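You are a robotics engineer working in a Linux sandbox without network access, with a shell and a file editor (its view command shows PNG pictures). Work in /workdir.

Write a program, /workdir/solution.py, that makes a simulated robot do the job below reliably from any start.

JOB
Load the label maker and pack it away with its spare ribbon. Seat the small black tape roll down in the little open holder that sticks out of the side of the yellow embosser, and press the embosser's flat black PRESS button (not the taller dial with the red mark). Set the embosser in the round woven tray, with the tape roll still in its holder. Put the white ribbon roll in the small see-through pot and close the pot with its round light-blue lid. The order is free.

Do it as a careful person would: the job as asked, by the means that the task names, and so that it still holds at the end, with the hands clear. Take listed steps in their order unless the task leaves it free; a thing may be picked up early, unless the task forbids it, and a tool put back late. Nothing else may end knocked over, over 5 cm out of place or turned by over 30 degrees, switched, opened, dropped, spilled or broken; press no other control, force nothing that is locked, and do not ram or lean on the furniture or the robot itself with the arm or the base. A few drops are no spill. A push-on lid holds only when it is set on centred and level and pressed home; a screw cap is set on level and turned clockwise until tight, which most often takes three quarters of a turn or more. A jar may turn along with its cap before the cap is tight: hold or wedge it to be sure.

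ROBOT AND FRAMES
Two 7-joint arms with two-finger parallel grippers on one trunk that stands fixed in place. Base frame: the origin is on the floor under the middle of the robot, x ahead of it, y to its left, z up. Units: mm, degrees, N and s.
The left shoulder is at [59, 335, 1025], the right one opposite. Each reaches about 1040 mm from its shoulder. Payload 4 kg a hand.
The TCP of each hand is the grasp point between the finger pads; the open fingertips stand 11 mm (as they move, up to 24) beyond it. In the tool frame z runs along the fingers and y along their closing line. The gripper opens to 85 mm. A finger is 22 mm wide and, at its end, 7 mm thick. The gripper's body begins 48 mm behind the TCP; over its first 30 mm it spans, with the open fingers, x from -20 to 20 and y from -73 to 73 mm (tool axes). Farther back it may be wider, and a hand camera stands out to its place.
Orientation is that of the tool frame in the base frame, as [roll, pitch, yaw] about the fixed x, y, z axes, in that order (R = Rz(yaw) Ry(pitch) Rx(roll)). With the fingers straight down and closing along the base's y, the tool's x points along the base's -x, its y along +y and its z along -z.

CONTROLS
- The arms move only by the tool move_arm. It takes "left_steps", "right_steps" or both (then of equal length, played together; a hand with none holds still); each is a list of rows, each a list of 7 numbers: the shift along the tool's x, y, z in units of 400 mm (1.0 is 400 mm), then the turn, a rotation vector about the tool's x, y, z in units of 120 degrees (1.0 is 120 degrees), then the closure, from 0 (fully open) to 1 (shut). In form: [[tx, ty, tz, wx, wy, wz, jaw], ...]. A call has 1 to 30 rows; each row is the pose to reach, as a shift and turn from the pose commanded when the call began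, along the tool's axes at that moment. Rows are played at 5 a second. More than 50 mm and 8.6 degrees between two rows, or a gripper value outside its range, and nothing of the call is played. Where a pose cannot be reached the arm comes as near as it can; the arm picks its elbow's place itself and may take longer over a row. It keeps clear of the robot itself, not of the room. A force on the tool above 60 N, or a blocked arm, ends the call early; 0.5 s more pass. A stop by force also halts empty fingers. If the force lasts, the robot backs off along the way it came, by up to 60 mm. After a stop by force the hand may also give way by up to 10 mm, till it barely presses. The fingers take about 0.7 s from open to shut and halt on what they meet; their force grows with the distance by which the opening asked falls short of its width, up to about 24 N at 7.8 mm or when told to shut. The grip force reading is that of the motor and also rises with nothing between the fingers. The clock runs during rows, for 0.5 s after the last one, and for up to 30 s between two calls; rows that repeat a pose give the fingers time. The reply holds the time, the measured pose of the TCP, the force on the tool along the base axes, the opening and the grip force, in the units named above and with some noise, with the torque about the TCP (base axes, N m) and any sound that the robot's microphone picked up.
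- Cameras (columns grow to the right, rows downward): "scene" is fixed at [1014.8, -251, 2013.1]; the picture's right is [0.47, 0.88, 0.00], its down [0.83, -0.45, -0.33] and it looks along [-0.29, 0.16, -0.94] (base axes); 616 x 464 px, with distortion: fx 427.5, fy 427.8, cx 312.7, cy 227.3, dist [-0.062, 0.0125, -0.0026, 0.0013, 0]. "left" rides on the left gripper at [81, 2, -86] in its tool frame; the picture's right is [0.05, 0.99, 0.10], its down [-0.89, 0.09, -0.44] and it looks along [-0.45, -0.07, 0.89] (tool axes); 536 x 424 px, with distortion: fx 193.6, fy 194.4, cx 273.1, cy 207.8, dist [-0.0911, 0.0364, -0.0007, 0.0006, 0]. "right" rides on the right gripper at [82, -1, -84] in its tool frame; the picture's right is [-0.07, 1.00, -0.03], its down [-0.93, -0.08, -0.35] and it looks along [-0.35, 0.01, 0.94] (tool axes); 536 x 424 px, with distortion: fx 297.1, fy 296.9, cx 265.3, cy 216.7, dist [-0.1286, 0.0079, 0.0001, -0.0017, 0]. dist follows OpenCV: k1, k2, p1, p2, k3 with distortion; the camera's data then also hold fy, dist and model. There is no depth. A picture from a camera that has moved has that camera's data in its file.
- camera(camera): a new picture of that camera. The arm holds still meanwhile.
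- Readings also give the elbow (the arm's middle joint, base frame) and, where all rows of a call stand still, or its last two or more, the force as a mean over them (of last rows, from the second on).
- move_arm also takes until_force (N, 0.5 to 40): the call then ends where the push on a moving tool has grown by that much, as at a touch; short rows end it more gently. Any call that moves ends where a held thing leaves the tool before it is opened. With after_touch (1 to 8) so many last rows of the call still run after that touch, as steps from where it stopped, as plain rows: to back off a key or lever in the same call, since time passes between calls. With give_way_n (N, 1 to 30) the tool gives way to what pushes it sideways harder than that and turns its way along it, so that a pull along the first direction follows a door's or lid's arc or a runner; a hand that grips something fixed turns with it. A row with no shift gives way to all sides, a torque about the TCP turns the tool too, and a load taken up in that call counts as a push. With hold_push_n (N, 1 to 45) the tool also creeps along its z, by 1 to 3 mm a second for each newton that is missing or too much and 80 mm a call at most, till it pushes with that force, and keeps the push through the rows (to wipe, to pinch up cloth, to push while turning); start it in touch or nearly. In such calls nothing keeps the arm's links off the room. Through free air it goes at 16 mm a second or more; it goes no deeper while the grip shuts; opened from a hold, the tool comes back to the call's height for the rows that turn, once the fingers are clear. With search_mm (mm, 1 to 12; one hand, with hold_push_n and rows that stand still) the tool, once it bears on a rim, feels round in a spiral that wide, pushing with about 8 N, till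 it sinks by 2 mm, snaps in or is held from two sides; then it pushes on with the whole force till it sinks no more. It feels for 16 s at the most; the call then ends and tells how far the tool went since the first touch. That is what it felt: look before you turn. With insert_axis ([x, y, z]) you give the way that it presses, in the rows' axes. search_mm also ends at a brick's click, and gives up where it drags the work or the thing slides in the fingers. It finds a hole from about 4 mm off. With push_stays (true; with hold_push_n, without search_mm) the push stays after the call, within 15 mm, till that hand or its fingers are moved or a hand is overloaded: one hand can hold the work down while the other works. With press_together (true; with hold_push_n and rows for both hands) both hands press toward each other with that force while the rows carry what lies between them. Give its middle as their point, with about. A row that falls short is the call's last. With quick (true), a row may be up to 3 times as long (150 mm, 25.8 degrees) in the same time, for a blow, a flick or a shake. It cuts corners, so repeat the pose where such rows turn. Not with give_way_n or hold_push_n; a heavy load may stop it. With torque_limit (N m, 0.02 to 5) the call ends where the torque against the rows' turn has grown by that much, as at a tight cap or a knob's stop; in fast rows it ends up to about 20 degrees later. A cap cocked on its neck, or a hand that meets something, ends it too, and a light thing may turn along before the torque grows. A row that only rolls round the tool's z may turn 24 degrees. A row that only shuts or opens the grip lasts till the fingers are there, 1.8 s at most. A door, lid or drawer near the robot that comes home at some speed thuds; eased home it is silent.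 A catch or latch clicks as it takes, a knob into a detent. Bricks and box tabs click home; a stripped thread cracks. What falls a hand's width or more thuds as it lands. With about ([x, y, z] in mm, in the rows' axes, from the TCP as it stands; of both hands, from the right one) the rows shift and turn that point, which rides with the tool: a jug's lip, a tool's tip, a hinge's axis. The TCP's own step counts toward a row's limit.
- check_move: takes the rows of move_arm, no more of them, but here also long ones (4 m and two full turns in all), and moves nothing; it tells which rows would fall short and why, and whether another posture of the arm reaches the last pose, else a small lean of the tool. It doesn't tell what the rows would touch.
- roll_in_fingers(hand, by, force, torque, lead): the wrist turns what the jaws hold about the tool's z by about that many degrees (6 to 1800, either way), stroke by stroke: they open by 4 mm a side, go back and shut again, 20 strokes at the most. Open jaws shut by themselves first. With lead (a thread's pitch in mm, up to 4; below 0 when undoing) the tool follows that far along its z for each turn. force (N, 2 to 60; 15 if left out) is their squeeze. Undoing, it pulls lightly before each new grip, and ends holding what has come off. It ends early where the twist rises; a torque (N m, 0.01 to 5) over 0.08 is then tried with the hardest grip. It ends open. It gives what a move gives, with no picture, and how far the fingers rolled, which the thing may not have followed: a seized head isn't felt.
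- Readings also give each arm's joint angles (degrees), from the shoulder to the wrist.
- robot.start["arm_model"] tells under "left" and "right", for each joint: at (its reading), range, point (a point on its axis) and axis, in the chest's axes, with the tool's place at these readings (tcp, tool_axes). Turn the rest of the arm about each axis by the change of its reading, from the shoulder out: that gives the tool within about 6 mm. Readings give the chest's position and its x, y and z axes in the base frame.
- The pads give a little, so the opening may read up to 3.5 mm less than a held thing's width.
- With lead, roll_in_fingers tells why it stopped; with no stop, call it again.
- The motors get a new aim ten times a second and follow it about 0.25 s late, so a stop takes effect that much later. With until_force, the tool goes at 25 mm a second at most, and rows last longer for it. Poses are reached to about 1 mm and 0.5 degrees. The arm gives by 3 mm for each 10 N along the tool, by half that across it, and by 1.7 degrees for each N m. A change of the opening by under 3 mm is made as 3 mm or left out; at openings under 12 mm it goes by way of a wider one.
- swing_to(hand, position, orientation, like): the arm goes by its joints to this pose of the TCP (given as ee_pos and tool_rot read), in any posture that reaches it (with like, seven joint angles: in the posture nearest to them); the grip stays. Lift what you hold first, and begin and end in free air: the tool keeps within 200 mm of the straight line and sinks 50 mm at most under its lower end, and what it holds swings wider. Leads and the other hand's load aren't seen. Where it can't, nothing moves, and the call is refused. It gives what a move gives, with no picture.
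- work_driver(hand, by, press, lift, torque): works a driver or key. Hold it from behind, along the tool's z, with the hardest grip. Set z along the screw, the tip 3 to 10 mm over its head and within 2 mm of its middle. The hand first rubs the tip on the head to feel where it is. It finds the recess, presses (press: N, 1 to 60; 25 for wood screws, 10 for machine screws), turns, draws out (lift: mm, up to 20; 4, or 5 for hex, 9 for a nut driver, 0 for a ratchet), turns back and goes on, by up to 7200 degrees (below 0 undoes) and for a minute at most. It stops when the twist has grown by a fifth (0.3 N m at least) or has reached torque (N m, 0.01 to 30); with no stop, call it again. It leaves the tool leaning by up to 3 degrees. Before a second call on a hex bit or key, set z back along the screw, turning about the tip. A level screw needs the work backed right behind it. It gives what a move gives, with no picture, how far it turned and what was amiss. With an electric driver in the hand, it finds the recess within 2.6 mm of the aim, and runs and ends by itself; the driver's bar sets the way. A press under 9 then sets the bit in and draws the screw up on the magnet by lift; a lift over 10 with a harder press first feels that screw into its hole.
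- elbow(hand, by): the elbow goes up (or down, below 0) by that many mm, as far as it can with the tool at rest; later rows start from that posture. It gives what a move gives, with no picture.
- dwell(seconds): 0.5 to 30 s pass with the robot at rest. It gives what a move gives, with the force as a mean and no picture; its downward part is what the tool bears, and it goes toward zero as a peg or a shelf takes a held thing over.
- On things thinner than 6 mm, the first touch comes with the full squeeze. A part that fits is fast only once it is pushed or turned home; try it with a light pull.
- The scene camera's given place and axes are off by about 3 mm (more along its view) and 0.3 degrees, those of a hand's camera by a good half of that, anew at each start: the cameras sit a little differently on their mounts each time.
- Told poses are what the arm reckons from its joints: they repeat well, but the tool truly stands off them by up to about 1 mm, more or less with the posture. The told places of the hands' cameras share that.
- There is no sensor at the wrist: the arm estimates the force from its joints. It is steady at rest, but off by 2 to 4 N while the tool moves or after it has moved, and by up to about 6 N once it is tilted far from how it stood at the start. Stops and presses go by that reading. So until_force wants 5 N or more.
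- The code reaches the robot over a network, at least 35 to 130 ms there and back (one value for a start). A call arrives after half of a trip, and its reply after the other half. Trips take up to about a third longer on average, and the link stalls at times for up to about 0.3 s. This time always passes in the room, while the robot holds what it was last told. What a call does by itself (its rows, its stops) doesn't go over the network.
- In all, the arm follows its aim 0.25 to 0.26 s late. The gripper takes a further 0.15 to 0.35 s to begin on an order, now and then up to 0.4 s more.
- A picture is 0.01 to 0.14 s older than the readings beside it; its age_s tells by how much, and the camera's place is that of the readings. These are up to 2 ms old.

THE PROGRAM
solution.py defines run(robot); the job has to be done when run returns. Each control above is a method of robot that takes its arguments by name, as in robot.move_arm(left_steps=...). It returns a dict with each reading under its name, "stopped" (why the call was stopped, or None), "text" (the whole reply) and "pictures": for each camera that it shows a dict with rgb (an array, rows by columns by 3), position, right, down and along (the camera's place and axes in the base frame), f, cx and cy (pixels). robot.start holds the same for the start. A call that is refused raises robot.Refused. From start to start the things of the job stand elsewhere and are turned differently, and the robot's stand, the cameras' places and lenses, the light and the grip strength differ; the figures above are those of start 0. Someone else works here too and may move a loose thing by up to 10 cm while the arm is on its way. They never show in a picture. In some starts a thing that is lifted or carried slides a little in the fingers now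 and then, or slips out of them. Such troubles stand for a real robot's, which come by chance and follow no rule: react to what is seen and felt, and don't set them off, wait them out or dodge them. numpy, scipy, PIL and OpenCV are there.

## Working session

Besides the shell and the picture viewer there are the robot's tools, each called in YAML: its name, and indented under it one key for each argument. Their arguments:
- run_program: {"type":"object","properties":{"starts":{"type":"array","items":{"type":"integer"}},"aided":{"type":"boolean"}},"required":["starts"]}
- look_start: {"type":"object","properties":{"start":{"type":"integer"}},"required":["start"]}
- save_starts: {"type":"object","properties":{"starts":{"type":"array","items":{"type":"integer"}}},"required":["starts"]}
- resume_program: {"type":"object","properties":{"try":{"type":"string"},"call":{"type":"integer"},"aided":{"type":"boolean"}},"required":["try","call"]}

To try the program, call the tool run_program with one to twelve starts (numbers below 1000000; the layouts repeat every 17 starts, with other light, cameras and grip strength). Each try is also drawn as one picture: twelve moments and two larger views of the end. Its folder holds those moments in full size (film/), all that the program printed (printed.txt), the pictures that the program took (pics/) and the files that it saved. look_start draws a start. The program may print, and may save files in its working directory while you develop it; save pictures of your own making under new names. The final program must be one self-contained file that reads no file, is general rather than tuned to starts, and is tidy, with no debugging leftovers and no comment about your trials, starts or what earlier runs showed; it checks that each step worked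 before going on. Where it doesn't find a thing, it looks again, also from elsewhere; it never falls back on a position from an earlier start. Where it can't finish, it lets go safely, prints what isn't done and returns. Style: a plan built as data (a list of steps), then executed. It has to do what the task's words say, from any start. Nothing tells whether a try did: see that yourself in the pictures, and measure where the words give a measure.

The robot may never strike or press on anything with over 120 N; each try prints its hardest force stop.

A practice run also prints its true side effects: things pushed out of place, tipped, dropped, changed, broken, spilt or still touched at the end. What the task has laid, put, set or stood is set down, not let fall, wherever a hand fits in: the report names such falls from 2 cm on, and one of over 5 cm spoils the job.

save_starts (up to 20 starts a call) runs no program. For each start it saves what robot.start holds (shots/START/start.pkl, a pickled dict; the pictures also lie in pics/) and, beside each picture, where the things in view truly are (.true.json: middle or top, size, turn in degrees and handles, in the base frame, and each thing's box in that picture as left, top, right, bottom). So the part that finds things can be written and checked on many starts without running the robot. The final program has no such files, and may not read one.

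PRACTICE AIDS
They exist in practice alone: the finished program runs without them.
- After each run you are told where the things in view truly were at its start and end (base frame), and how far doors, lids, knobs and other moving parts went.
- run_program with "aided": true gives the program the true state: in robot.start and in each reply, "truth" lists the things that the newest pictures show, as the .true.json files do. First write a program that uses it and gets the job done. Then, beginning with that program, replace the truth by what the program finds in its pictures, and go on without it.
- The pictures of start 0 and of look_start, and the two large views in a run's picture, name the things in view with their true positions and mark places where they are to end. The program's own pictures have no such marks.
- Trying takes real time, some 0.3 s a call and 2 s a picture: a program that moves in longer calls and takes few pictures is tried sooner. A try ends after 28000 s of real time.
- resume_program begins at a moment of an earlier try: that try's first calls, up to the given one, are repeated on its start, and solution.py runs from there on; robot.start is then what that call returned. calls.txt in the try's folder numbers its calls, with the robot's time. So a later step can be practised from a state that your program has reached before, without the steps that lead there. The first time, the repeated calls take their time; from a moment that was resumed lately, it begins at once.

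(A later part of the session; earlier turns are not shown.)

```bash
cd /workdir && wc -l src/*.py && cat src/a_head.py src/b_see.py
```

```text
  184 src/a_head.py
  347 src/b_see.py
  126 src/c_rig.py
  227 src/d_plan.py
  535 src/e_job.py
   55 src/f_run.py
 1474 total
"""Load the label maker, set it in the tray, and shut the spare ribbon in its pot."""
import copy
from collections import namedtuple
from functools import partial

import cv2
import numpy as np
from scipy import ndimage
from scipy.spatial.transform import Rotation

HANDS = ("left", "right")
UP = np.array([0.0, 0.0, 1.0])

# Shapes of the things, in mm; heights count from the thing's foot.
RADIUS = {"tape": 16.0, "ribbon": 17.5, "lid": 35.0, "pot": 31.0, "tray": 153.0}
HEIGHT = {"tape": 12.0, "ribbon": 20.0, "lid": 9.6, "pot": 47.3, "tray": 48.0, "embosser": 45.0}
TRAY_FLOOR, TRAY_FLOOR_RADIUS = 5.3, 128.0
POT_FLOOR, LID_SEAT = 4.0, 43.0
# The embosser's own frame: origin under the body's middle, x to the holder, y to the button.
BODY_HALF, BODY_ROUNDING = np.array([45.0, 80.0]), 10.0
HOLDER_AT, HOLDER_HALF, HOLDER_FLOOR, HOLDER_RIM = np.array([66.0, 20.0]), 22.3, 9.7, 19.0
BUTTON_AT, BUTTON_RADIUS, BUTTON_TOP = np.array([0.0, 45.0]), 17.2, 52.0
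DIAL_AT, DIAL_RADIUS, DIAL_TOP = np.array([0.0, -35.0]), 19.0, 65.3


class Setback(Exception):
    """A step did not go as meant and has to be taken up again."""


# ---------------------------------------------------------------- geometry

def turn_z(degrees):
    return Rotation.from_euler("z", degrees, degrees=True).as_matrix()


def heading(degrees):
    return turn_z(degrees)[:, 0]


def bearing(vector):
    return np.degrees(np.arctan2(vector[1], vector[0]))


def wrap(degrees):
    return (degrees + 180.0) % 360.0 - 180.0


def norm(vectors):
    return np.linalg.norm(vectors, axis=-1)


def unit(vectors):
    return vectors / np.maximum(norm(vectors), 1e-9)[..., None]


def apart(a, b):
    """Distance between two places as seen from above."""
    return norm(a[..., :2] - b[..., :2])


def at_height(place, z):
    return np.array([place[0], place[1], z], float)


def circle(count):
    angles = np.arange(count) * 2 * np.pi / count
    return np.column_stack([np.cos(angles), np.sin(angles), np.zeros(count)])


def leaning(azimuth, lean):
    """Tool axes with a level closing line, the fingers and the camera toward the azimuth."""
    pitch = Rotation.from_euler("y", lean, degrees=True).as_matrix()
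    return turn_z(azimuth) @ np.diag([1.0, -1.0, -1.0]) @ pitch


class Place(namedtuple("Place", "foot yaw", defaults=(0.0,))):
    """Where a thing stands: the middle of its foot, and its turn in degrees."""

    def point(self, offset, height=0.0):
        return self.foot + turn_z(self.yaw) @ at_height(offset, height)

    def raised(self, height):
        return Place(self.foot + height * UP, self.yaw)

    def local(self, points):
        return (points - self.foot) @ turn_z(self.yaw)


def tip_length(gap):
    """How far the fingertips stand beyond the TCP: they swing on links as the jaws move."""
    return np.sqrt(57.15 ** 2 - (gap / 2 - 6.0) ** 2) - 32.8


def hand_points(gap):
    """Points on the skin of the gripper, its camera and the wrist, in tool axes."""
    tip, inner = tip_length(gap), gap / 2
    sections = [(tip, 11, inner, inner + 7.5), (tip - 14, 11, inner, inner + 8), (tip - 23, 12, inner, inner + 13),
                (tip - 30, 13, inner, inner + 18), (tip - 44, 19, inner + 6, inner + 21),
                (tip - 48, 13, inner + 20, inner + 38), (-48, 20, 0, 22 + 0.2 * gap),
                (-48, 12, 30, 53 + 0.27 * gap), (-66, 12, 30, 63 + 0.13 * gap)]
    points = [(x, side * y, z) for z, half, near, far in sections for x in (-half, 0, half)
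              for y in (near, (near + far) / 2, far) for side in (-1, 1)]
    points += [(x, y, z) for x, z in ((62, -88), (98, -72), (112, -100)) for y in (-24, 0, 24)]
    for z, radius in ((-80, 48), (-100, 54), (-125, 54), (-160, 50), (-220, 50), (-310, 58)):
        points += list(radius * circle(12) + z * UP)
    return np.unique(np.array(points, float), axis=0)


def outside(sideways, above):
    """Distance to an upright solid, from the distances beside it and above it."""
    beyond = np.hypot(np.maximum(sideways, 0), np.maximum(above, 0))
    return beyond + np.minimum(np.maximum(sideways, above), 0)


def distance_to(name, place, points):
    """Distance from each point to a thing; below zero inside it."""
    local = place.local(points)
    flat, z = local[..., :2], local[..., 2]
    if name == "embosser":
        holder = outside((np.abs(flat - HOLDER_AT) - HOLDER_HALF).max(-1), z - HOLDER_RIM)
        return np.minimum(holder, distance_to("body", place, points))
    if name == "body":
        return np.min([outside((np.abs(flat) - BODY_HALF).max(-1), z - HEIGHT["embosser"]),
                       outside(norm(flat - BUTTON_AT) - BUTTON_RADIUS, z - BUTTON_TOP) - 3,
                       outside(norm(flat - DIAL_AT) - DIAL_RADIUS, z - DIAL_TOP) - 5], axis=0)
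    if name == "tray":
        wall = np.interp(z, [0, HEIGHT[name]], [TRAY_FLOOR_RADIUS + 11, RADIUS[name] - 5])
        return outside(np.abs(norm(flat) - wall) - 10, z - HEIGHT[name])
    return outside(norm(flat) - RADIUS[name], z - HEIGHT[name])


def clearance(points, things):
    """Least distance from a set of points (last axis but one) to any of the things."""
    least = np.full(points.shape[:-2], 100.0)
    for name, place in things.items():
        least = np.minimum(least, distance_to(name, place, points).min(-1))
    return least


class Reach:
    """What one arm can reach with its elbow up."""

    def __init__(self, start, hand):
        model = start["arm_model"][hand]
        joints = np.array(model["point"], float)
        self.shoulder = start["chest position"] + at_height(joints[0], joints[1, 2]) @ start["chest axes"]
        self.upper = norm(joints[3] - joints[1])
        self.fore = norm(joints[5] - joints[3])
        self.tool = norm(np.array(model["tcp"]) - joints[5])
        self.longest = self.upper + self.fore - 8.0

    def margin(self, position, axes):
        """Room left to the arm's limits (mm or degrees); below zero the pose is out of reach."""
        finger = axes[..., :, 2]
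        wrist = position - self.tool * finger - self.shoulder
        span = norm(wrist)
        out = unit(wrist)
        lift = unit(UP - out * out[..., 2:])
        cosine = np.clip((self.fore ** 2 + span ** 2 - self.upper ** 2) / (2 * self.fore * span), -1, 1)
        cosine, sine = cosine[..., None], np.sqrt(1 - cosine ** 2)[..., None]
        forearm, under = cosine * out - sine * lift, -sine * out - cosine * lift
        along = (forearm * finger).sum(-1)[..., None]

        def angle(a, b):
            return np.degrees(np.arccos(np.clip((unit(a) * b).sum(-1), -1, 1)))

        bend = angle(forearm, finger)
        twist = angle(finger - along * forearm, under)
        roll = angle(forearm - along * finger, axes[..., :, 0])
        return np.min([self.longest - span, 2 * (113 - bend), 2 * (bend - 12), 140 - twist, 150 - roll], axis=0)

    def eased(self, position, axes, spare=4.0):
        """The tool axes, leant toward the shoulder just as far as the position needs."""
        home = self.shoulder - position
        distance, back = norm(home), -axes[:, 2]
        cosine = (distance ** 2 + self.tool ** 2 - (self.longest - spare) ** 2) / (2 * distance * self.tool)
        excess = np.arccos(np.clip(back @ unit(home), -1, 1)) - np.arccos(np.clip(cosine, -1, 1))
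        if excess <= 0:
            return axes
        return Rotation.from_rotvec(unit(np.cross(back, home)) * excess).as_matrix() @ axes

    def azimuth(self, position):
        return bearing(position - self.shoulder)


# ---------------------------------------------------------------- seeing

LIGHT, YELLOW, RED = range(3)
WORK_AREA = (np.array([440.0, -640.0]), np.array([1000.0, 540.0]))
GRID = 2.0
LEAST_LIKENESS = {"tray": 0.15, "embosser": 0.35, "lid": 0.45, "pot": 0.25, "tape": 0.15, "ribbon": 0.4}


class View:
    """A picture as brightness, yellowness and redness, looked up by place in the room."""

    def __init__(self, picture):
        self.picture = picture
        self.position = np.array(picture["position"], float)
        self.axes = np.column_stack([picture["right"], picture["down"], picture["along"]])
        red, green, blue = np.moveaxis(np.asarray(picture["rgb"], np.float32), 2, 0)
        warm = (red + green) / 2
        self.layers = np.dstack([np.log((red + green + blue) / 3 + 20), (warm - blue) / (warm + blue + 30),
                                 (red - 2 * green + blue) / (red + green + blue + 30)])

    def project(self, points):
        ray = (points - self.position) @ self.axes
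        x, y = np.moveaxis(ray[..., :2] / np.maximum(ray[..., 2:], 1.0), -1, 0)
        r2 = x * x + y * y
        k1, k2, p1, p2, k3 = self.picture.get("dist", np.zeros(5))
        inner = np.minimum(r2, 2.0)
        gain = 1 + inner * (k1 + inner * (k2 + inner * k3))
        u = x * gain + (2 * p1 * x * y + p2 * (r2 + 2 * x * x)) * (r2 < 2.0)
        v = y * gain + (p1 * (r2 + 2 * y * y) + 2 * p2 * x * y) * (r2 < 2.0)
        focal = self.picture["f"]
        return np.stack([self.picture["cx"] + focal * u,
                         self.picture["cy"] + self.picture.get("fy", focal) * v], -1)

    def hide(self, points):
        """Blank out what lies behind a convex body."""
        hull = cv2.convexHull(np.clip(self.project(points), -4000, 4000).astype(np.int32))
        mask = cv2.fillConvexPoly(np.zeros(self.layers.shape[:2], np.uint8), hull, 1)
        self.layers[cv2.dilate(mask, np.ones((7, 7), np.uint8)) > 0] = np.nan

    def placed_like(self, other):
        """This picture as if taken from where the other one was: for what rides with the camera."""
        view = copy.copy(self)
        view.position, view.axes = other.position, other.axes
        return view

    def at_level(self, point, z):
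        """The place at height z that is seen in the same direction as the point."""
        ray = point - self.position
        return self.position + ray * (z - self.position[2]) / ray[2]

    def sample(self, points):
        pixels = np.clip(self.project(points), -100, 4000).astype(np.float32)
        return cv2.remap(self.layers, pixels, None, cv2.INTER_LINEAR, borderValue=(np.nan,) * 3)


class Map:
    """A view laid flat on a level plane, with rings of samples round each of its points."""

    def __init__(self, view, area, z, margin=50, grid=GRID):
        self.grid, self.pad = grid, int(margin / grid) + 1
        xs, ys = (low + grid * np.arange(-self.pad, int((high - low) / grid) + 1 + self.pad)
                  for low, high in zip(*area))
        points = np.dstack([*np.meshgrid(xs, ys, indexing="ij"), np.full((len(xs), len(ys)), z)])
        self.layers = np.mean([view.sample(points + 0.4 * grid * d) for d in circle(4)], axis=0)
        self.points = self.moved(points, 0, 0)

    def moved(self, image, i, j):
        return image[self.pad + i:image.shape[0] - self.pad + i, self.pad + j:image.shape[1] - self.pad + j]

    def ring(self, layer, radius, count=12):
        image = self.layers[..., layer] if np.isscalar(layer) else layer
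        steps = np.rint(circle(count)[:, :2] * radius / self.grid).astype(int)
        return np.array([self.moved(image, i, j) for i, j in steps])

    def peaks(self, score, count):
        score = cv2.blur(np.nan_to_num(score, nan=-1.0).astype(np.float32), (2, 2), anchor=(0, 0))
        tops = np.argwhere(score == ndimage.maximum_filter(score, 13))
        tops = sorted(map(tuple, tops), key=lambda at: -score[at])[:count]
        return [(self.points[at] + [self.grid / 2, self.grid / 2, 0], float(score[at])) for at in tops]


def most(contrast, spare):
    """The contrast that holds all round a ring, but for a few spare directions."""
    return np.sort(np.nan_to_num(contrast, nan=-0.05), axis=0)[spare]


def tape_score(flat):
    band = flat.ring(LIGHT, 11)
    plain = flat.ring(YELLOW, 24) - flat.ring(YELLOW, 11)
    return np.min([most(flat.ring(LIGHT, 1) - band, 2) / 0.25, most(plain, 4) / 0.06,
                   most(flat.ring(YELLOW, 24) - flat.ring(YELLOW, 1), 4) / 0.04], axis=0)


def ribbon_score(flat):
    band = flat.ring(YELLOW, 12)
    return np.min([most(flat.ring(YELLOW, 1) - band, 1) / 0.03, most(flat.ring(YELLOW, 26) - band, 3) / 0.05,
                   (most(flat.ring(LIGHT, 12) - flat.ring(LIGHT, 26), 5) + 0.2) / 0.15], axis=0)


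def disc_yellow(flat, radius):
    return np.fmax.reduce([flat.ring(YELLOW, share * radius) for share in (0.2, 0.5, 0.82)])


def lid_score(flat):
    light = np.concatenate([flat.ring(LIGHT, 8), flat.ring(LIGHT, 24)])
    uneven = most(light, 21) + most(-light, 21)
    pale = most(light, 12) - most(flat.ring(LIGHT, 48), 9)
    blue = most(flat.ring(YELLOW, 42) - disc_yellow(flat, RADIUS["lid"]), 3)
    return 2 * np.tanh(blue / 0.2) - 2 * np.maximum(uneven - 0.1, 0) + 4 * np.minimum(pale + 0.15, 0)


def pot_score(flat):
    inside, around, rim = disc_yellow(flat, RADIUS["pot"]), flat.ring(YELLOW, 38), flat.ring(LIGHT, 28)
    edge = np.fmax((around - inside) / 0.05, (rim - flat.ring(LIGHT, 38)) / 0.15)
    shape = np.min([most(edge, 2), most(around - inside, 5) / 0.07, most(most(around, 7) - inside, 1) / 0.05], axis=0)
    pale = most(rim, 6) - most(flat.ring(LIGHT, 44), 9)
    return 2 * np.tanh(shape / 1.5) + 4 * np.minimum(pale + 0.3, 0)


SCORES = {"tape": tape_score, "ribbon": ribbon_score, "lid": lid_score, "pot": pot_score}


def spot_round(view, name, area, floor):
    flat = Map(view, area, floor + HEIGHT[name])
    return [(Place(at_height(point, floor)), score) for point, score in flat.peaks(SCORES[name](flat), 5)]


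def spot_tray(view, area, floor):
    """The tray's woven wall is a wide ring, darker than its floor and yellower than what lies round it."""
    flat = Map(view, area, floor + HEIGHT["tray"] - 6, margin=175, grid=4.0)
    light = ndimage.convolve(flat.layers[..., LIGHT], np.full((3, 3), 1 / 9))
    dark = flat.ring(light, 105, 32) - flat.ring(light, 140, 32)
    yellow = flat.ring(YELLOW, 144, 32) - flat.ring(YELLOW, 166, 32)
    wall = np.clip(np.minimum(dark / 0.15, yellow / 0.07), -0.5, 1.5)
    score = np.nansum(wall, axis=0) / np.maximum(np.isfinite(wall).sum(axis=0), 20)
    return [(Place(at_height(point, floor)), value) for point, value in flat.peaks(score, 2)]


def spot_embosser(view, area, floor):
    """Two dull discs on yellow, the right way apart; the red mark and the holder tell which is which."""
    discs = []
    for top in (BUTTON_TOP - 2, DIAL_TOP - 9):
        flat = Map(view, (area[0] - 45, area[1] + 45), floor + top)
        discs.append(flat.peaks(most(flat.ring(YELLOW, 28) - flat.ring(YELLOW, 13), 3), 5))
    found = []
    patch = np.array([radius * circle(16) for radius in (3, 6, 9, 12)])
    for button, button_score in discs[0]:
        for dial, dial_score in discs[1]:
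            if abs(apart(button, dial) - norm(BUTTON_AT - DIAL_AT)) > 12:
                continue
            yaw = wrap(bearing(button - dial) - 90)
            middle = Place(at_height((button + dial) / 2, floor), yaw)
            place = Place(middle.point(-(BUTTON_AT + DIAL_AT) / 2), yaw)
            red, other, holder, bare = (
                np.nan_to_num(view.sample(place.point(offset, top) + patch)[..., layer])
                for offset, top, layer in ((DIAL_AT, DIAL_TOP, RED), (BUTTON_AT, BUTTON_TOP, RED),
                                           (HOLDER_AT + [6, 0], HOLDER_RIM, YELLOW),
                                           (-HOLDER_AT - [6, 0], HOLDER_RIM, YELLOW)))
            sense = 2 * (np.percentile(red, 96) - np.percentile(other, 96)) + holder.mean() - bare.mean()
            found.append((place, min(button_score, dial_score) / 0.22 + np.clip(2 * sense, -0.5, 0.2)))
    return sorted(found, key=lambda item: -item[1])


def spot(view, name, area, floor):
    """Likely places of a thing, the best first, with scores that pass 1 for a good likeness."""
    if name == "tray":
        return spot_tray(view, area, floor)
    if name == "embosser":
        return spot_embosser(view, area, floor)
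    return spot_round(view, name, area, floor)


def edge(points, normals, change, bloom):
    """Rows of: a point, its outward normal, how the layers change across it, and the way blur moves it."""
    return np.column_stack([points, normals, np.tile([*change, bloom], (len(points), 1))])


def silhouette(points, normals, camera, low, high, rounding=0.0):
    """The outline of upright walls: their foot where they face the camera, else their top."""
    ray = camera - points - (low + high) / 2 * UP
    facing = (ray * normals).sum(-1, keepdims=True)
    grazed = unit(ray[:, 2:] * normals - facing * UP)
    return points + np.where(facing > 0, low + rounding, high - rounding) * UP + rounding * (grazed - normals), normals


def embosser_edges(place, camera):
    ring, turn = circle(24), turn_z(place.yaw)
    edges = [edge(place.point(BUTTON_AT, BUTTON_TOP) + BUTTON_RADIUS * ring, ring, (0, 6, 0), -1),
             edge(place.point(DIAL_AT, DIAL_TOP) + DIAL_RADIUS * ring, ring, (0, 6, 0), -1)]
    for normal in circle(4):
        along = np.cross(UP, normal)
        depth, length = np.abs(normal[:2]) @ BODY_HALF, np.abs(along[:2]) @ BODY_HALF - BODY_ROUNDING - 2
        wall = depth * normal + np.linspace(-length, length, int(length / 4))[:, None] * along
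        walls = [(wall[apart(wall, HOLDER_AT) > 36], (0.0, HEIGHT["embosser"], BODY_ROUNDING), (0, -10, 0))]
        if normal[0] > -0.5:
            side = at_height(HOLDER_AT, 0) + HOLDER_HALF * normal + np.linspace(-16, 16, 12)[:, None] * along
            walls.append((side[side[:, 0] > BODY_HALF[0] + 12], (HOLDER_RIM - 2, HOLDER_RIM), (-4, -10, 0)))
        for points, heights, change in walls:
            normals = np.tile(turn @ normal, (len(points), 1))
            edges.append(edge(*silhouette(place.foot + points @ turn.T, normals, camera, *heights), change, 0.5))
    return edges


def outline(name, place, camera):
    if name == "embosser":
        return embosser_edges(place, camera)
    if name == "tray":
        ring = circle(96)
        rim = place.foot + (HEIGHT[name] - 2) * UP + (RADIUS[name] - 5) * ring
        inside_shows = (unit(camera - rim) * ring).sum(-1) < 0.12
        return [edge(rim[inside_shows], ring[inside_shows], (3, -8, 0), 0)]
    ring, small = circle(48), circle(24)
    base, top = place.foot + RADIUS[name] * ring, HEIGHT[name] * UP
    if name == "tape":
        return [edge(place.foot + top + 6 * small, small, (-4, 0, 0), 1),
                edge(*silhouette(base, ring, camera, 0, HEIGHT[name]), (2.5, 7, 0), -1)]
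    if name == "ribbon":
        return [edge(place.foot + top + 5 * small, small, (3, -16, 0), -1), edge(base + top, ring, (-4, 10, 0), 1)]
    if name == "lid":
        return [edge(*silhouette(base, ring, camera, 4, HEIGHT[name] - 1), (0, 14, 0), 1)]
    return [edge(base + top, ring, (-4, 16, 0), 1)]


def edge_offsets(view, edges, reach):
    """How far outward each edge is seen from where it is expected, and how clear it is (1 and more is clear)."""
    points, normals, change = edges[:, :3], edges[:, 3:6], edges[:, 6:9]
    pixel = norm(points.mean(0) - view.position) / view.picture["f"]
    reach = max(reach, 1.5 * pixel)
    count = int(4 * reach / pixel) + 6
    steps = np.arange(-count, count + 1) * pixel / 4
    profile = (view.sample(points[:, None] + steps[:, None] * normals[:, None]) * change[:, None]).sum(-1)
    profile = ndimage.convolve1d(profile, np.array([1, 2, 3, 2, 1]) / 9, axis=1, mode="nearest")
    rise, steps = profile[:, 10:] - profile[:, :-10], steps[5:-5]
    seen = np.isfinite(rise[:, np.abs(steps) <= 1.5 * pixel]).all(1)
    rise = np.nan_to_num(rise)
    best = (rise * np.exp(-0.5 * (steps / reach) ** 2)).argmax(1)
    clear = rise[np.arange(len(rise)), best]
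    crest = np.maximum(rise - 0.7 * clear[:, None], 0) * (np.abs(steps - steps[best, None]) < 2 * pixel) + 1e-9
    return crest @ steps / crest.sum(1), np.where(seen, clear, np.nan), pixel


def fit(view, name, place, showing=0.55):
    """Shift a thing till its outline lies on the picture's edges; also gives the share that does.

    The share is of the part in view, which counts as no less than `showing` of the whole.
    """
    start = place.foot
    for reach in (16.0, 10.0, 5.0, 3.0, 3.0) if name == "tray" else (7.0, 4.0, 2.5, 2.0, 2.0):
        edges = np.vstack(outline(name, place, view.position))
        offsets, clear, pixel = edge_offsets(view, edges, reach)
        points, normals = edges[:, :3], edges[:, 3:6]
        rays = points - view.position
        slopes = np.column_stack([normals[:, :2], (normals * rays).sum(-1) / -rays[:, 2],
                                  np.radians(np.cross(points - place.foot, normals)[:, 2]), edges[:, 9]])
        damping = np.diag([0.01, 0.01, (pixel / 8) ** 2, 0.01, 2.0])
        pull = damping @ [0, 0, start[2] - place.foot[2], 0, 0]
        misses = np.zeros(len(edges))
        for _ in range(6):
            weights = np.clip(np.nan_to_num(clear), 0, 1.5) ** 2 / (1 + (misses / (0.4 * pixel + 0.25 * reach)) ** 2) ** 2
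            change = np.linalg.solve((slopes.T * weights) @ slopes + damping, (slopes.T * weights) @ offsets + pull)
            misses = offsets - slopes @ change
        place = Place(place.foot + change[:3] / max(1, norm(change[:3]) / 15), place.yaw + change[3])
    good = (np.nan_to_num(clear) > 0.6) & (np.abs(misses) < 0.5 * pixel + 0.4 + apart(points, place.foot) / 100)
    return place, good.sum() / max(np.isfinite(clear).sum(), showing * len(edges))


def fit_at_height(view, name, place, **options):
    """The same fit, for a thing whose height is known."""
    found, share = fit(view, name, place, **options)
    top = view.at_level(found.foot + HEIGHT[name] * UP, place.foot[2] + HEIGHT[name])
    return Place(top - HEIGHT[name] * UP, wrap(found.yaw)), share


def sightings(view, name, area, floor, expected=None):
    """Places in an area where a thing seems to stand at that height, each with its likeness."""
    candidates = spot(view, name, area, floor)
    if expected and name not in SCORES:
        candidates.append((expected, 1.0))
    found = []
    for rough, score in candidates:
        if score > 0.2:
            place, share = fit_at_height(view, name, rough)
            found.append((place, min(score, 1.5) * share ** 2))
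    if name == "pot":
        lids = [lid for lid, likeness in sightings(view, "lid", area, floor) if likeness > 1.0]
        tops = [view.at_level(lid.foot + HEIGHT["lid"] * UP, floor + HEIGHT[name]) for lid in lids]
        found = [item for item in found if all(apart(item[0].foot, top) > 30 for top in tops)]
    return [item for item in found if item[1] > LEAST_LIKENESS[name]]


def stands_at(view, name, place, within=5.0):
    """Whether what shows of a thing, from close by, bears out its place."""
    part = HOLDER_AT if name == "embosser" else (0, 0)
    showing, least = {"embosser": (0.18, 0.4), "tray": (0.25, 0.62)}.get(name, (0.45, 0.45))
    found, share = fit_at_height(view, name, place, showing=showing)
    return share > least and apart(found.point(part), place.point(part)) < within


def drift(before, after, name, foot):
    """How far the pattern on a thing's top has moved between two views, whatever lies behind the thing."""
    grid, pad = 0.5, 24
    count = int(RADIUS[name] / grid) + pad
    steps = grid * np.arange(-count, count + 1)
    top = np.dstack([*np.meshgrid(steps, steps, indexing="ij"), np.full((len(steps),) * 2, HEIGHT[name])])
    first, second = (np.nan_to_num(np.dstack(np.gradient(
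        ndimage.gaussian_filter(view.sample(foot + top)[..., LIGHT], 1.0, truncate=2)))) for view in (before, after))
    face = norm(top[..., :2]) < RADIUS[name] - 3
    strong = np.percentile(norm(first)[face], 85) + 1e-4
    first, second = ((slopes / (norm(slopes) + strong)[..., None]).astype(np.float32) for slopes in (first, second))
    inner = np.s_[pad:-pad, pad:-pad]
    match = np.nan_to_num(cv2.matchTemplate(second, first[inner], cv2.TM_CCORR_NORMED,
                                            mask=face[inner].astype(np.uint8)), posinf=0.0)
    return at_height(grid * (np.array(np.unravel_index(match.argmax(), match.shape)) - pad), 0.0)


def pot_is_filled(view, pot):
    """A roll in the pot, whichever way up, is a bright patch with shade round it; it shows only from above."""
    top = pot.foot + 30 * UP
    if unit(view.position - top)[2] < 0.96 or norm(view.position - top) > 400:
        return False
    middle, wall = (view.sample(top + np.array([radius * circle(24) for radius in radii]))[..., LIGHT]
                    for radii in ((3, 6, 9, 12), (17, 19, 21)))
    return np.percentile(middle, 80) - np.percentile(wall, 20) > 0.5 and stands_at(view, "pot", pot)


def around(point, reach):
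    return point[:2] - reach, point[:2] + reach


class BareCounter:
    """How much bare wood lies round each point of the work area."""

    def __init__(self, view, floor, things):
        flat = Map(view, WORK_AREA, floor, margin=0, grid=4.0)
        beside = [place.foot + 50 * circle(24) for name, place in things.items() if name in SCORES]
        wood = np.nanmedian(view.sample(np.array(beside)) if beside else flat.layers, axis=(0, 1))
        light, yellow = (np.nan_to_num(flat.layers[..., layer] - wood[layer], nan=1.0) for layer in (LIGHT, YELLOW))
        rough = ndimage.morphological_gradient(ndimage.gaussian_filter(light, 0.6), 3)
        bare = (np.abs(light) < 0.3) & (np.abs(yellow) < 0.07) & (rough < 0.13)
        self.points = flat.points
        self.room = flat.moved(ndimage.distance_transform_edt(bare), 0, 0) * flat.grid
        self.grid = flat.grid

    def at(self, points):
        cells = (points[..., :2] - self.points[0, 0, :2]) / self.grid
        return ndimage.map_coordinates(self.room, np.moveaxis(cells, -1, 0), order=1)
```

```bash
cd /workdir && cat src/c_rig.py src/d_plan.py
```

```text
# ---------------------------------------------------------------- moving

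NEUTRAL = leaning(0, 25)
PARK = {"left": np.array([420.0, 520.0, 1080.0]), "right": np.array([420.0, -520.0, 1080.0])}
PARK_AXES, PARK_POSTURE = leaning(0, 5), [0, 15, 0, 90, 0, 75, 0]
ROWS_PER_CALL = 30


class Rig:
    """The two arms, moved in base coordinates."""

    def __init__(self, robot):
        self.robot = robot
        self.reply = robot.start
        self.reach = {hand: Reach(robot.start, hand) for hand in HANDS}
        self.aim = {hand: self.pose(hand) for hand in HANDS}
        self.jaws = {hand: min(85.0, self.gap(hand)) for hand in HANDS}
        self.mount = {hand: (robot.start["pictures"][hand]["position"] - position) @ axes
                      for hand, (position, axes) in self.aim.items()}
        self.camera_shift = dict.fromkeys(HANDS, 0.0)
        self.heard = ""

    def pose(self, hand):
        axes = Rotation.from_euler("xyz", self.reply[hand + "_tool_rot"], degrees=True).as_matrix()
        return np.array(self.reply[hand + "_ee_pos"], float), axes

    def gap(self, hand):
        return float(self.reply[hand + "_finger_gap"])

    def give(self, hand):
        """How far a load has pushed the tool off its aim."""
        return self.pose(hand)[0] - self.aim[hand][0]

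    def view(self, camera):
        """A new picture; that of a hand has the hand itself blanked out."""
        view = View(self.robot.camera(camera=camera)["pictures"][camera])
        if camera in HANDS:
            position, axes = self.pose(camera)
            view.position += self.camera_shift[camera] * view.axes[:, 2]
            gap = np.clip(self.gap(camera), 0, 85)
            skin, tip = hand_points(gap), tip_length(gap)
            for side in (-1, 1):
                for low, high in ((tip - 31, tip), (tip - 49, tip - 29), (-70, tip - 43)):
                    part = (side * skin[:, 1] >= 0) & (skin[:, 2] >= low) & (skin[:, 2] <= high)
                    view.hide(position + skin[part] @ axes.T)
        return view

    def is_wound_up(self, hand):
        """With the upper arm upright, two of its joints can creep against each other toward their ends."""
        angles = self.reply[hand + "_joint angles"]
        return angles[1] < -8 or max(abs(angles[0]), abs(angles[2])) > 105

    def swing_home(self, hand):
        angles = Rotation.from_matrix(PARK_AXES).as_euler("xyz", degrees=True)
        self.reply = self.robot.swing_to(hand=hand, position=PARK[hand].tolist(),
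                                         orientation=angles.tolist(), like=PARK_POSTURE)
        self.aim[hand] = self.pose(hand) if self.reply["stopped"] else (PARK[hand], PARK_AXES)

    def play(self, paths, **options):
        """Play a list of poses for each hand given; True if all were reached."""
        count = len(next(iter(paths.values())))
        for first in range(0, count, ROWS_PER_CALL):
            rows = {}
            for hand, path in paths.items():
                origin, frame = self.aim[hand]
                part = path[first:first + ROWS_PER_CALL]
                rows[hand + "_steps"] = [
                    np.r_[(position - origin) @ frame / 400,
                          Rotation.from_matrix(frame.T @ axes).as_rotvec(degrees=True) / 120,
                          np.clip(1 - self.jaws[hand] / 85, 0, 1)].tolist() for position, axes in part]
                self.aim[hand] = part[-1]
            self.reply = self.robot.move_arm(**rows, **options)
            self.heard += "".join(line for line in self.reply["text"].splitlines() if line.startswith("heard"))
            if self.reply["stopped"] or "out of reach" in self.reply["text"]:
                for hand in paths:
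                    position, axes = self.pose(hand)
                    asked = self.aim[hand][1]
                    kept = Rotation.from_matrix(axes.T @ asked).magnitude() < np.radians(1.5)
                    self.aim[hand] = position, asked if kept else axes
                return False
        return True

    def route(self, hand, position, axes, count):
        """A straight way there, with the camera never turning through the wrist's far side."""
        origin, frame = self.aim[hand]
        first, last = (Rotation.from_matrix(NEUTRAL.T @ r).as_rotvec() for r in (frame, axes))
        path = []
        for share in np.arange(1, count) / count:
            point = origin + share * (position - origin)
            turned = NEUTRAL @ Rotation.from_rotvec(first + share * (last - first)).as_matrix()
            path.append((point, self.reach[hand].eased(point, turned, spare=-2.0)))
        return path + [(position, axes)]

    def move_all(self, goals, step=35.0, hold=0, **options):
        """Move hands together to (position, axes), by about `step` mm a row."""
        count = max(1, *(int(np.ceil(norm(goal[0] - self.aim[hand][0]) / step)) for hand, goal in goals.items()))
        while True:
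            paths = {hand: self.route(hand, *goal, count) for hand, goal in goals.items()}
            turns = [Rotation.from_matrix([axes for _, axes in [self.aim[hand]] + path])
                     for hand, path in paths.items()]
            widest = np.degrees(max((r[:-1].inv() * r[1:]).magnitude().max() for r in turns))
            if widest <= 7.5:
                return self.play({hand: path + path[-1:] * hold for hand, path in paths.items()}, **options)
            if count > 400:
                raise Setback("a pose lies out of reach")
            count = int(np.ceil(count * widest / 7.0))

    def move(self, hand, position, axes=None, **options):
        return self.move_all({hand: (position, self.aim[hand][1] if axes is None else axes)}, **options)

    def shift(self, hand, by, **options):
        return self.move(hand, self.aim[hand][0] + by, **options)

    def set_jaws(self, hand, gap):
        self.jaws[hand] = gap
        self.play({hand: [self.aim[hand]] * 3})

    def lower(self, hand, position, axes=None, step=4.0, force=6.0):
        """Feel the way down to a position; gives how far above it a touch, felt twice, ended that."""
        short = np.inf
        while not self.move(hand, position, axes, step=step, hold=2, until_force=force):
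            before, short = short, self.aim[hand][0][2] - position[2]
            if before - short < 1.5:
                return short
        return 0.0


# ---------------------------------------------------------------- choosing poses

LEANS = np.arange(3, 49, 3)
LEAN_AXES = np.array([leaning(0, lean) for lean in LEANS])
HOVER = 68.0
GRIP_HEIGHT = {"tape": 4.0, "ribbon": 11.0, "lid": 2.0}
OPENING = {"tape": 46.0, "ribbon": 49.0, "lid": 84.0}
RELEASE = {"tape": 40.0, "ribbon": 43.0, "lid": 82.0}
GOES_TO = {"tape": "embosser", "ribbon": "pot", "lid": "pot"}
PRESS_OFFSET = np.array([10.0, 0.0, -tip_length(0)])
CARRY_LIFT, TURN_LIFT = 66.0, 14.0
STAND_OFF, SQUEEZE = 7.0, 12.0
TRAY_SHIFTS = np.vstack([22 * circle(8), 37 * circle(8)])
LADEN_MARGIN = 8.0  # at full stretch an arm sinks under the embosser's weight

Grasp = namedtuple("Grasp", "cost hand lean axes")
Carry = namedtuple("Carry", "cost goal holds lift tray_shift", defaults=(None,))


def strain(margin, room):
    """What a pose costs for lying near the arm's limits or near other things."""
    return np.maximum(0.5 * np.maximum(25 - margin, 0) + 5 * np.maximum(-margin, 0),
                      np.maximum(12 - room, 0) + 5 * np.maximum(2 - room, 0))


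def without(things, *names):
    return {name: place for name, place in things.items() if name not in names}


def grip_offset(name, lean):
    """From a thing's foot to the TCP that holds it, in tool axes; the fingers' lowest corner sets the height."""
    behind = np.clip(2 / np.tan(np.radians(lean)), 5, 11)
    corner = np.array([-behind, 0.0, GRIP_HEIGHT[name]])
    return corner @ leaning(0, lean) + [11.0, 0.0, -tip_length(2 * RADIUS[name] - 1)]


def destination(name, things):
    """Where the foot of a small thing is to end."""
    if name == "tape":
        return things["embosser"].point(HOLDER_AT, HOLDER_FLOOR)
    return things["pot"].foot + (POT_FLOOR if name == "ribbon" else LID_SEAT) * UP


def entrance(name, things):
    """The middle of the rim that a small thing has to pass; the fingers fit into neither holder nor pot."""
    if name == "tape":
        return things["embosser"].point(HOLDER_AT, HOLDER_RIM)
    return things["pot"].foot + HEIGHT["pot"] * UP


def best_by_lean(reach, point, offsets, azimuths, gap, others, extra=0.0):
    """For each lean, the least cost of working at a point, and the tool axes that have it."""
    axes = np.array([turn_z(azimuth) for azimuth in azimuths]) @ LEAN_AXES[:, None]
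    position = point + np.einsum("laij,lj->lai", axes, offsets)
    margin = np.minimum(reach.margin(position, axes), reach.margin(position + 50 * UP, axes) + 15)
    room = clearance(position[:, :, None] + hand_points(gap) @ axes.swapaxes(-1, -2), others)
    costs = strain(margin, room) + 0.04 * np.abs(wrap(azimuths - reach.azimuth(point))) + extra
    return costs.min(1), axes[np.arange(len(LEANS)), costs.argmin(1)]


def any_azimuth(reach, point):
    return reach.azimuth(point) + np.arange(-100, 101, 10)


def pick_options(reach, name, things, bare):
    foot = things[name].foot
    azimuths = any_azimuth(reach, foot)
    across = np.array([heading(azimuth + 90) for azimuth in azimuths])
    spots = np.outer([-1, 1], OPENING[name] / 2 + np.array([8, 22])).ravel()
    clutter = 0.4 * np.maximum(12 - bare.at(foot + spots[:, None, None] * across), 0).sum(0)
    offsets = [grip_offset(name, lean) for lean in LEANS]
    others = {other: place for other, place in without(things, name).items() if apart(place.foot, foot) > 20}
    return best_by_lean(reach, foot, offsets, azimuths, OPENING[name], others, clutter - clutter.min())


def put_options(reach, name, things):
    foot = destination(name, things)
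    offsets = [grip_offset(name, lean) for lean in LEANS]
    others = without(things, name, GOES_TO[name])
    if name != "tape":
        foot = things["pot"].foot + (LID_SEAT - GRIP_HEIGHT[name]) * UP
        azimuths = any_azimuth(reach, foot)
        front = min(place.foot[0] for place in things.values())
        overhang = np.maximum(front - foot[0] + 80 * np.cos(np.radians(azimuths)), 0)  # on the way in
        return best_by_lean(reach, foot, offsets, azimuths, RELEASE[name], others, 0.08 * overhang)
    skews = np.tile([-14, -7, 0, 7, 14], 2)
    azimuths = things["embosser"].yaw + np.repeat([0, 180], 5) + skews
    others["body"] = things["embosser"]
    extra = 0.1 * np.abs(skews) + np.repeat([12, 0], 5)  # from over the body, the hand hides the embosser
    return best_by_lean(reach, foot + 5 * UP, offsets, azimuths, RELEASE[name], others, extra)


def cheapest(options):
    """The best grasp, given each hand's costs and tool axes by lean."""
    return min((Grasp(cost + lean, hand, lean, frame) for hand, (costs, frames) in options.items()
                for cost, lean, frame in zip(costs, LEANS, frames)), key=lambda grasp: grasp.cost)


def plan_grasp(reaches, name, things, bare):
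    """A hand and a lean that serve both where the thing is and where it goes, so that it stays level."""
    options = {}
    for hand, reach in reaches.items():
        costs, frames = pick_options(reach, name, things, bare)
        options[hand] = costs + put_options(reach, name, things)[0], frames
    return cheapest(options)


def plan_press(reaches, point, others):
    offsets = np.tile(PRESS_OFFSET, (len(LEANS), 1))
    return cheapest({hand: best_by_lean(reach, point, offsets, any_azimuth(reach, point), 0.0, others)
                     for hand, reach in reaches.items()})


def wall_holds(normal):
    """Poses in which shut fingers lay an edge flat on one wall of the embosser, in its own frame."""
    along = np.cross(UP, normal)
    wall = normal * (np.abs(normal[:2]) @ BODY_HALF)
    positions, frames, costs = [], [], []
    for outward in np.radians(np.arange(12, 55, 6)):
        for sideways in np.radians(np.arange(-60, 61, 5)):
            z = -np.sin(outward) * normal - np.cos(outward) * (np.cos(sideways) * UP + np.sin(sideways) * along)
            edge_line = unit(np.cross(normal, z))
            inward = np.cross(edge_line, z)
            for x, depth, half_edge in ((edge_line, 7.5, 11), (-edge_line, 7.5, 11), (inward, 11, 7.5)):
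                if x[2] < -0.2:  # the camera would hang under the hand
                    continue
                corner = max(24.0, 2 * depth * inward[2] + (HOLDER_RIM + 3 if normal[0] > 0.5 else 10))
                height = corner + half_edge * abs(edge_line[2])
                positions.append(wall + height * UP - depth * inward - tip_length(0) * z)
                frames.append(np.column_stack([x, np.cross(z, x), z]))
                costs.append(11 - half_edge + 1.5 * (corner - 24) + 4 * max(0, corner - 30))
    positions, frames, skin = np.array(positions), np.array(frames), hand_points(0.0)
    points = positions[:, None] + skin @ frames.transpose(0, 2, 1)
    own_room = clearance(points[:, skin[:, 2] < tip_length(0) - 20], {"embosser": Place(np.zeros(3))})
    own_side = (points @ normal).min(-1)
    return positions, frames, points, costs + 5 * np.maximum(3 - own_room, 0) + 2 * np.maximum(16 - own_side, 0)


def footprint(embosser, height=0.0):
    corners = [(x, y) for x in (-1, 0, 1) for y in np.linspace(-1, 1, 7)]
    points = np.vstack([corners * (BODY_HALF - 3), HOLDER_AT + np.array(corners) * HOLDER_HALF])
    return np.array([embosser.point(point, height) for point in points])


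def in_tray(things):
    return apart(footprint(things["embosser"]), things["tray"].foot).max() < TRAY_FLOOR_RADIUS + 10


def best_carry(reaches, things, walls, goals, lift):
    """The best of the goals, with the two opposite walls and the hold on each that get the embosser there."""
    source, others = things["embosser"], without(things, "embosser")

    def rate(reach, place, normal, positions, frames, points):
        turn = turn_z(place.yaw)
        position, axes = place.foot + (positions - SQUEEZE * normal) @ turn.T, turn @ frames
        margin = np.minimum(reach.margin(position, axes), reach.margin(position + lift * UP, axes)) - LADEN_MARGIN
        near = {name: other for name, other in others.items() if apart(other.foot, place.foot) < 200 + RADIUS[name]}
        return strain(margin, clearance(place.foot + (points + STAND_OFF * normal) @ turn.T, near))

    best = Carry(np.inf, None, None, lift)
    for quarter in walls:
        if heading(source.yaw + quarter)[1] < 0.3:
            continue
        choices = {}
        for hand, side in zip(HANDS, (quarter, (quarter + 180) % 360)):
            *shape, costs = walls[side]
            at_source = rate(reaches[hand], source, heading(side), *shape)
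            keep = np.argsort(costs + at_source)[:70]
            choices[hand] = [part[keep] for part in shape], costs[keep], at_source[keep], heading(side)
        least = sum((costs + at_source).min() for _, costs, at_source, _ in choices.values())
        for goal, total in sorted(goals, key=lambda item: item[1]):
            if heading(goal.yaw + quarter)[1] < 0.2 or total + least >= best.cost:
                continue
            holds = {}
            for hand, (shape, costs, at_source, normal) in choices.items():
                costs = costs + np.maximum(at_source, rate(reaches[hand], goal, normal, *shape))
                total += costs.min() + 0.02 * abs(wrap(goal.yaw - source.yaw))
                holds[hand] = shape[0][costs.argmin()], shape[1][costs.argmin()], normal
            if total < best.cost:
                best = Carry(total, goal, holds, lift)
    return best


def tray_goals(reaches, things, bare):
    """Places for the embosser in the tray, each with the cost of seating the tape roll there."""
    tray = things["tray"].foot
    reach = min(reaches.values(), key=lambda arm: apart(arm.shoulder, tray))
    fetch = LEANS + (pick_options(reach, "tape", without(things, "embosser"), bare)[0] if "tape" in things else 0)
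    goals = []
    for yaw in range(-180, 180, 10):
        for offset in [20 * heading(way) for way in range(90, 271, 45)] + [38 * heading(way) for way in (115, 160, 225)]:
            goal = Place(tray + TRAY_FLOOR * UP + offset - turn_z(yaw) @ [6.0, 3.0, 0.0], yaw)
            if apart(footprint(goal), tray).max() < TRAY_FLOOR_RADIUS - 4:
                seat = fetch + put_options(reach, "tape", {"embosser": goal, "tray": things["tray"]})[0]
                goals.append((goal, 0.6 * min(seat.min() - fetch.min(), 90)))
    return goals


def plan_carry(reaches, things, bare, may_shift_tray):
    """The way into the tray; where that is awkward, a turn on the counter or a shift of the tray that eases it."""
    source, tray = things["embosser"], things["tray"].foot
    walls = {quarter: wall_holds(heading(quarter)) for quarter in (0, 90, 180, 270)}
    goals = tray_goals(reaches, things, bare)
    best = best_carry(reaches, things, walls, goals, TURN_LIFT if in_tray(things) else CARRY_LIFT)
    if best.cost < 35 or in_tray(things):
        return best
    nearer = np.clip(tray[0] - source.foot[0], -60, 40)
    away = 40 * np.sign(source.foot[1] - tray[1])
    for turn in (-70, -50, -30, 30, 50, 70):
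        stops = [Place(source.foot + [x, y, 0], wrap(source.yaw + turn)) for x in (0, nearer) for y in (0, away)]
        rooms = [clearance(footprint(stop, 8.0), without(things, "embosser")) for stop in stops]
        stops = [(stop, 0.1 * max(60 - room, 0)) for stop, room in zip(stops, rooms) if room > 10]
        first = best_carry(reaches, things, walls, stops, 2 * TURN_LIFT)
        if first.cost + 10 < best.cost:
            second = best_carry(reaches, {**things, "embosser": first.goal}, walls, goals, CARRY_LIFT)
            cost = max(first.cost, second.cost) + 0.2 * min(first.cost, second.cost) + 5
            if cost < best.cost:
                best = first._replace(cost=cost)
    for shift in TRAY_SHIFTS if may_shift_tray else ():
        if clearance(tray + shift + RADIUS["tray"] * circle(64), without(things, "tray")) > 5:
            shifted = [(Place(goal.foot + shift, goal.yaw), cost + 0.6 * norm(shift)) for goal, cost in goals]
            carry = best_carry(reaches, {**things, "tray": Place(tray + shift)}, walls, shifted, CARRY_LIFT)
            if carry.cost < best.cost:
                best = carry._replace(tray_shift=shift)
    return best
```

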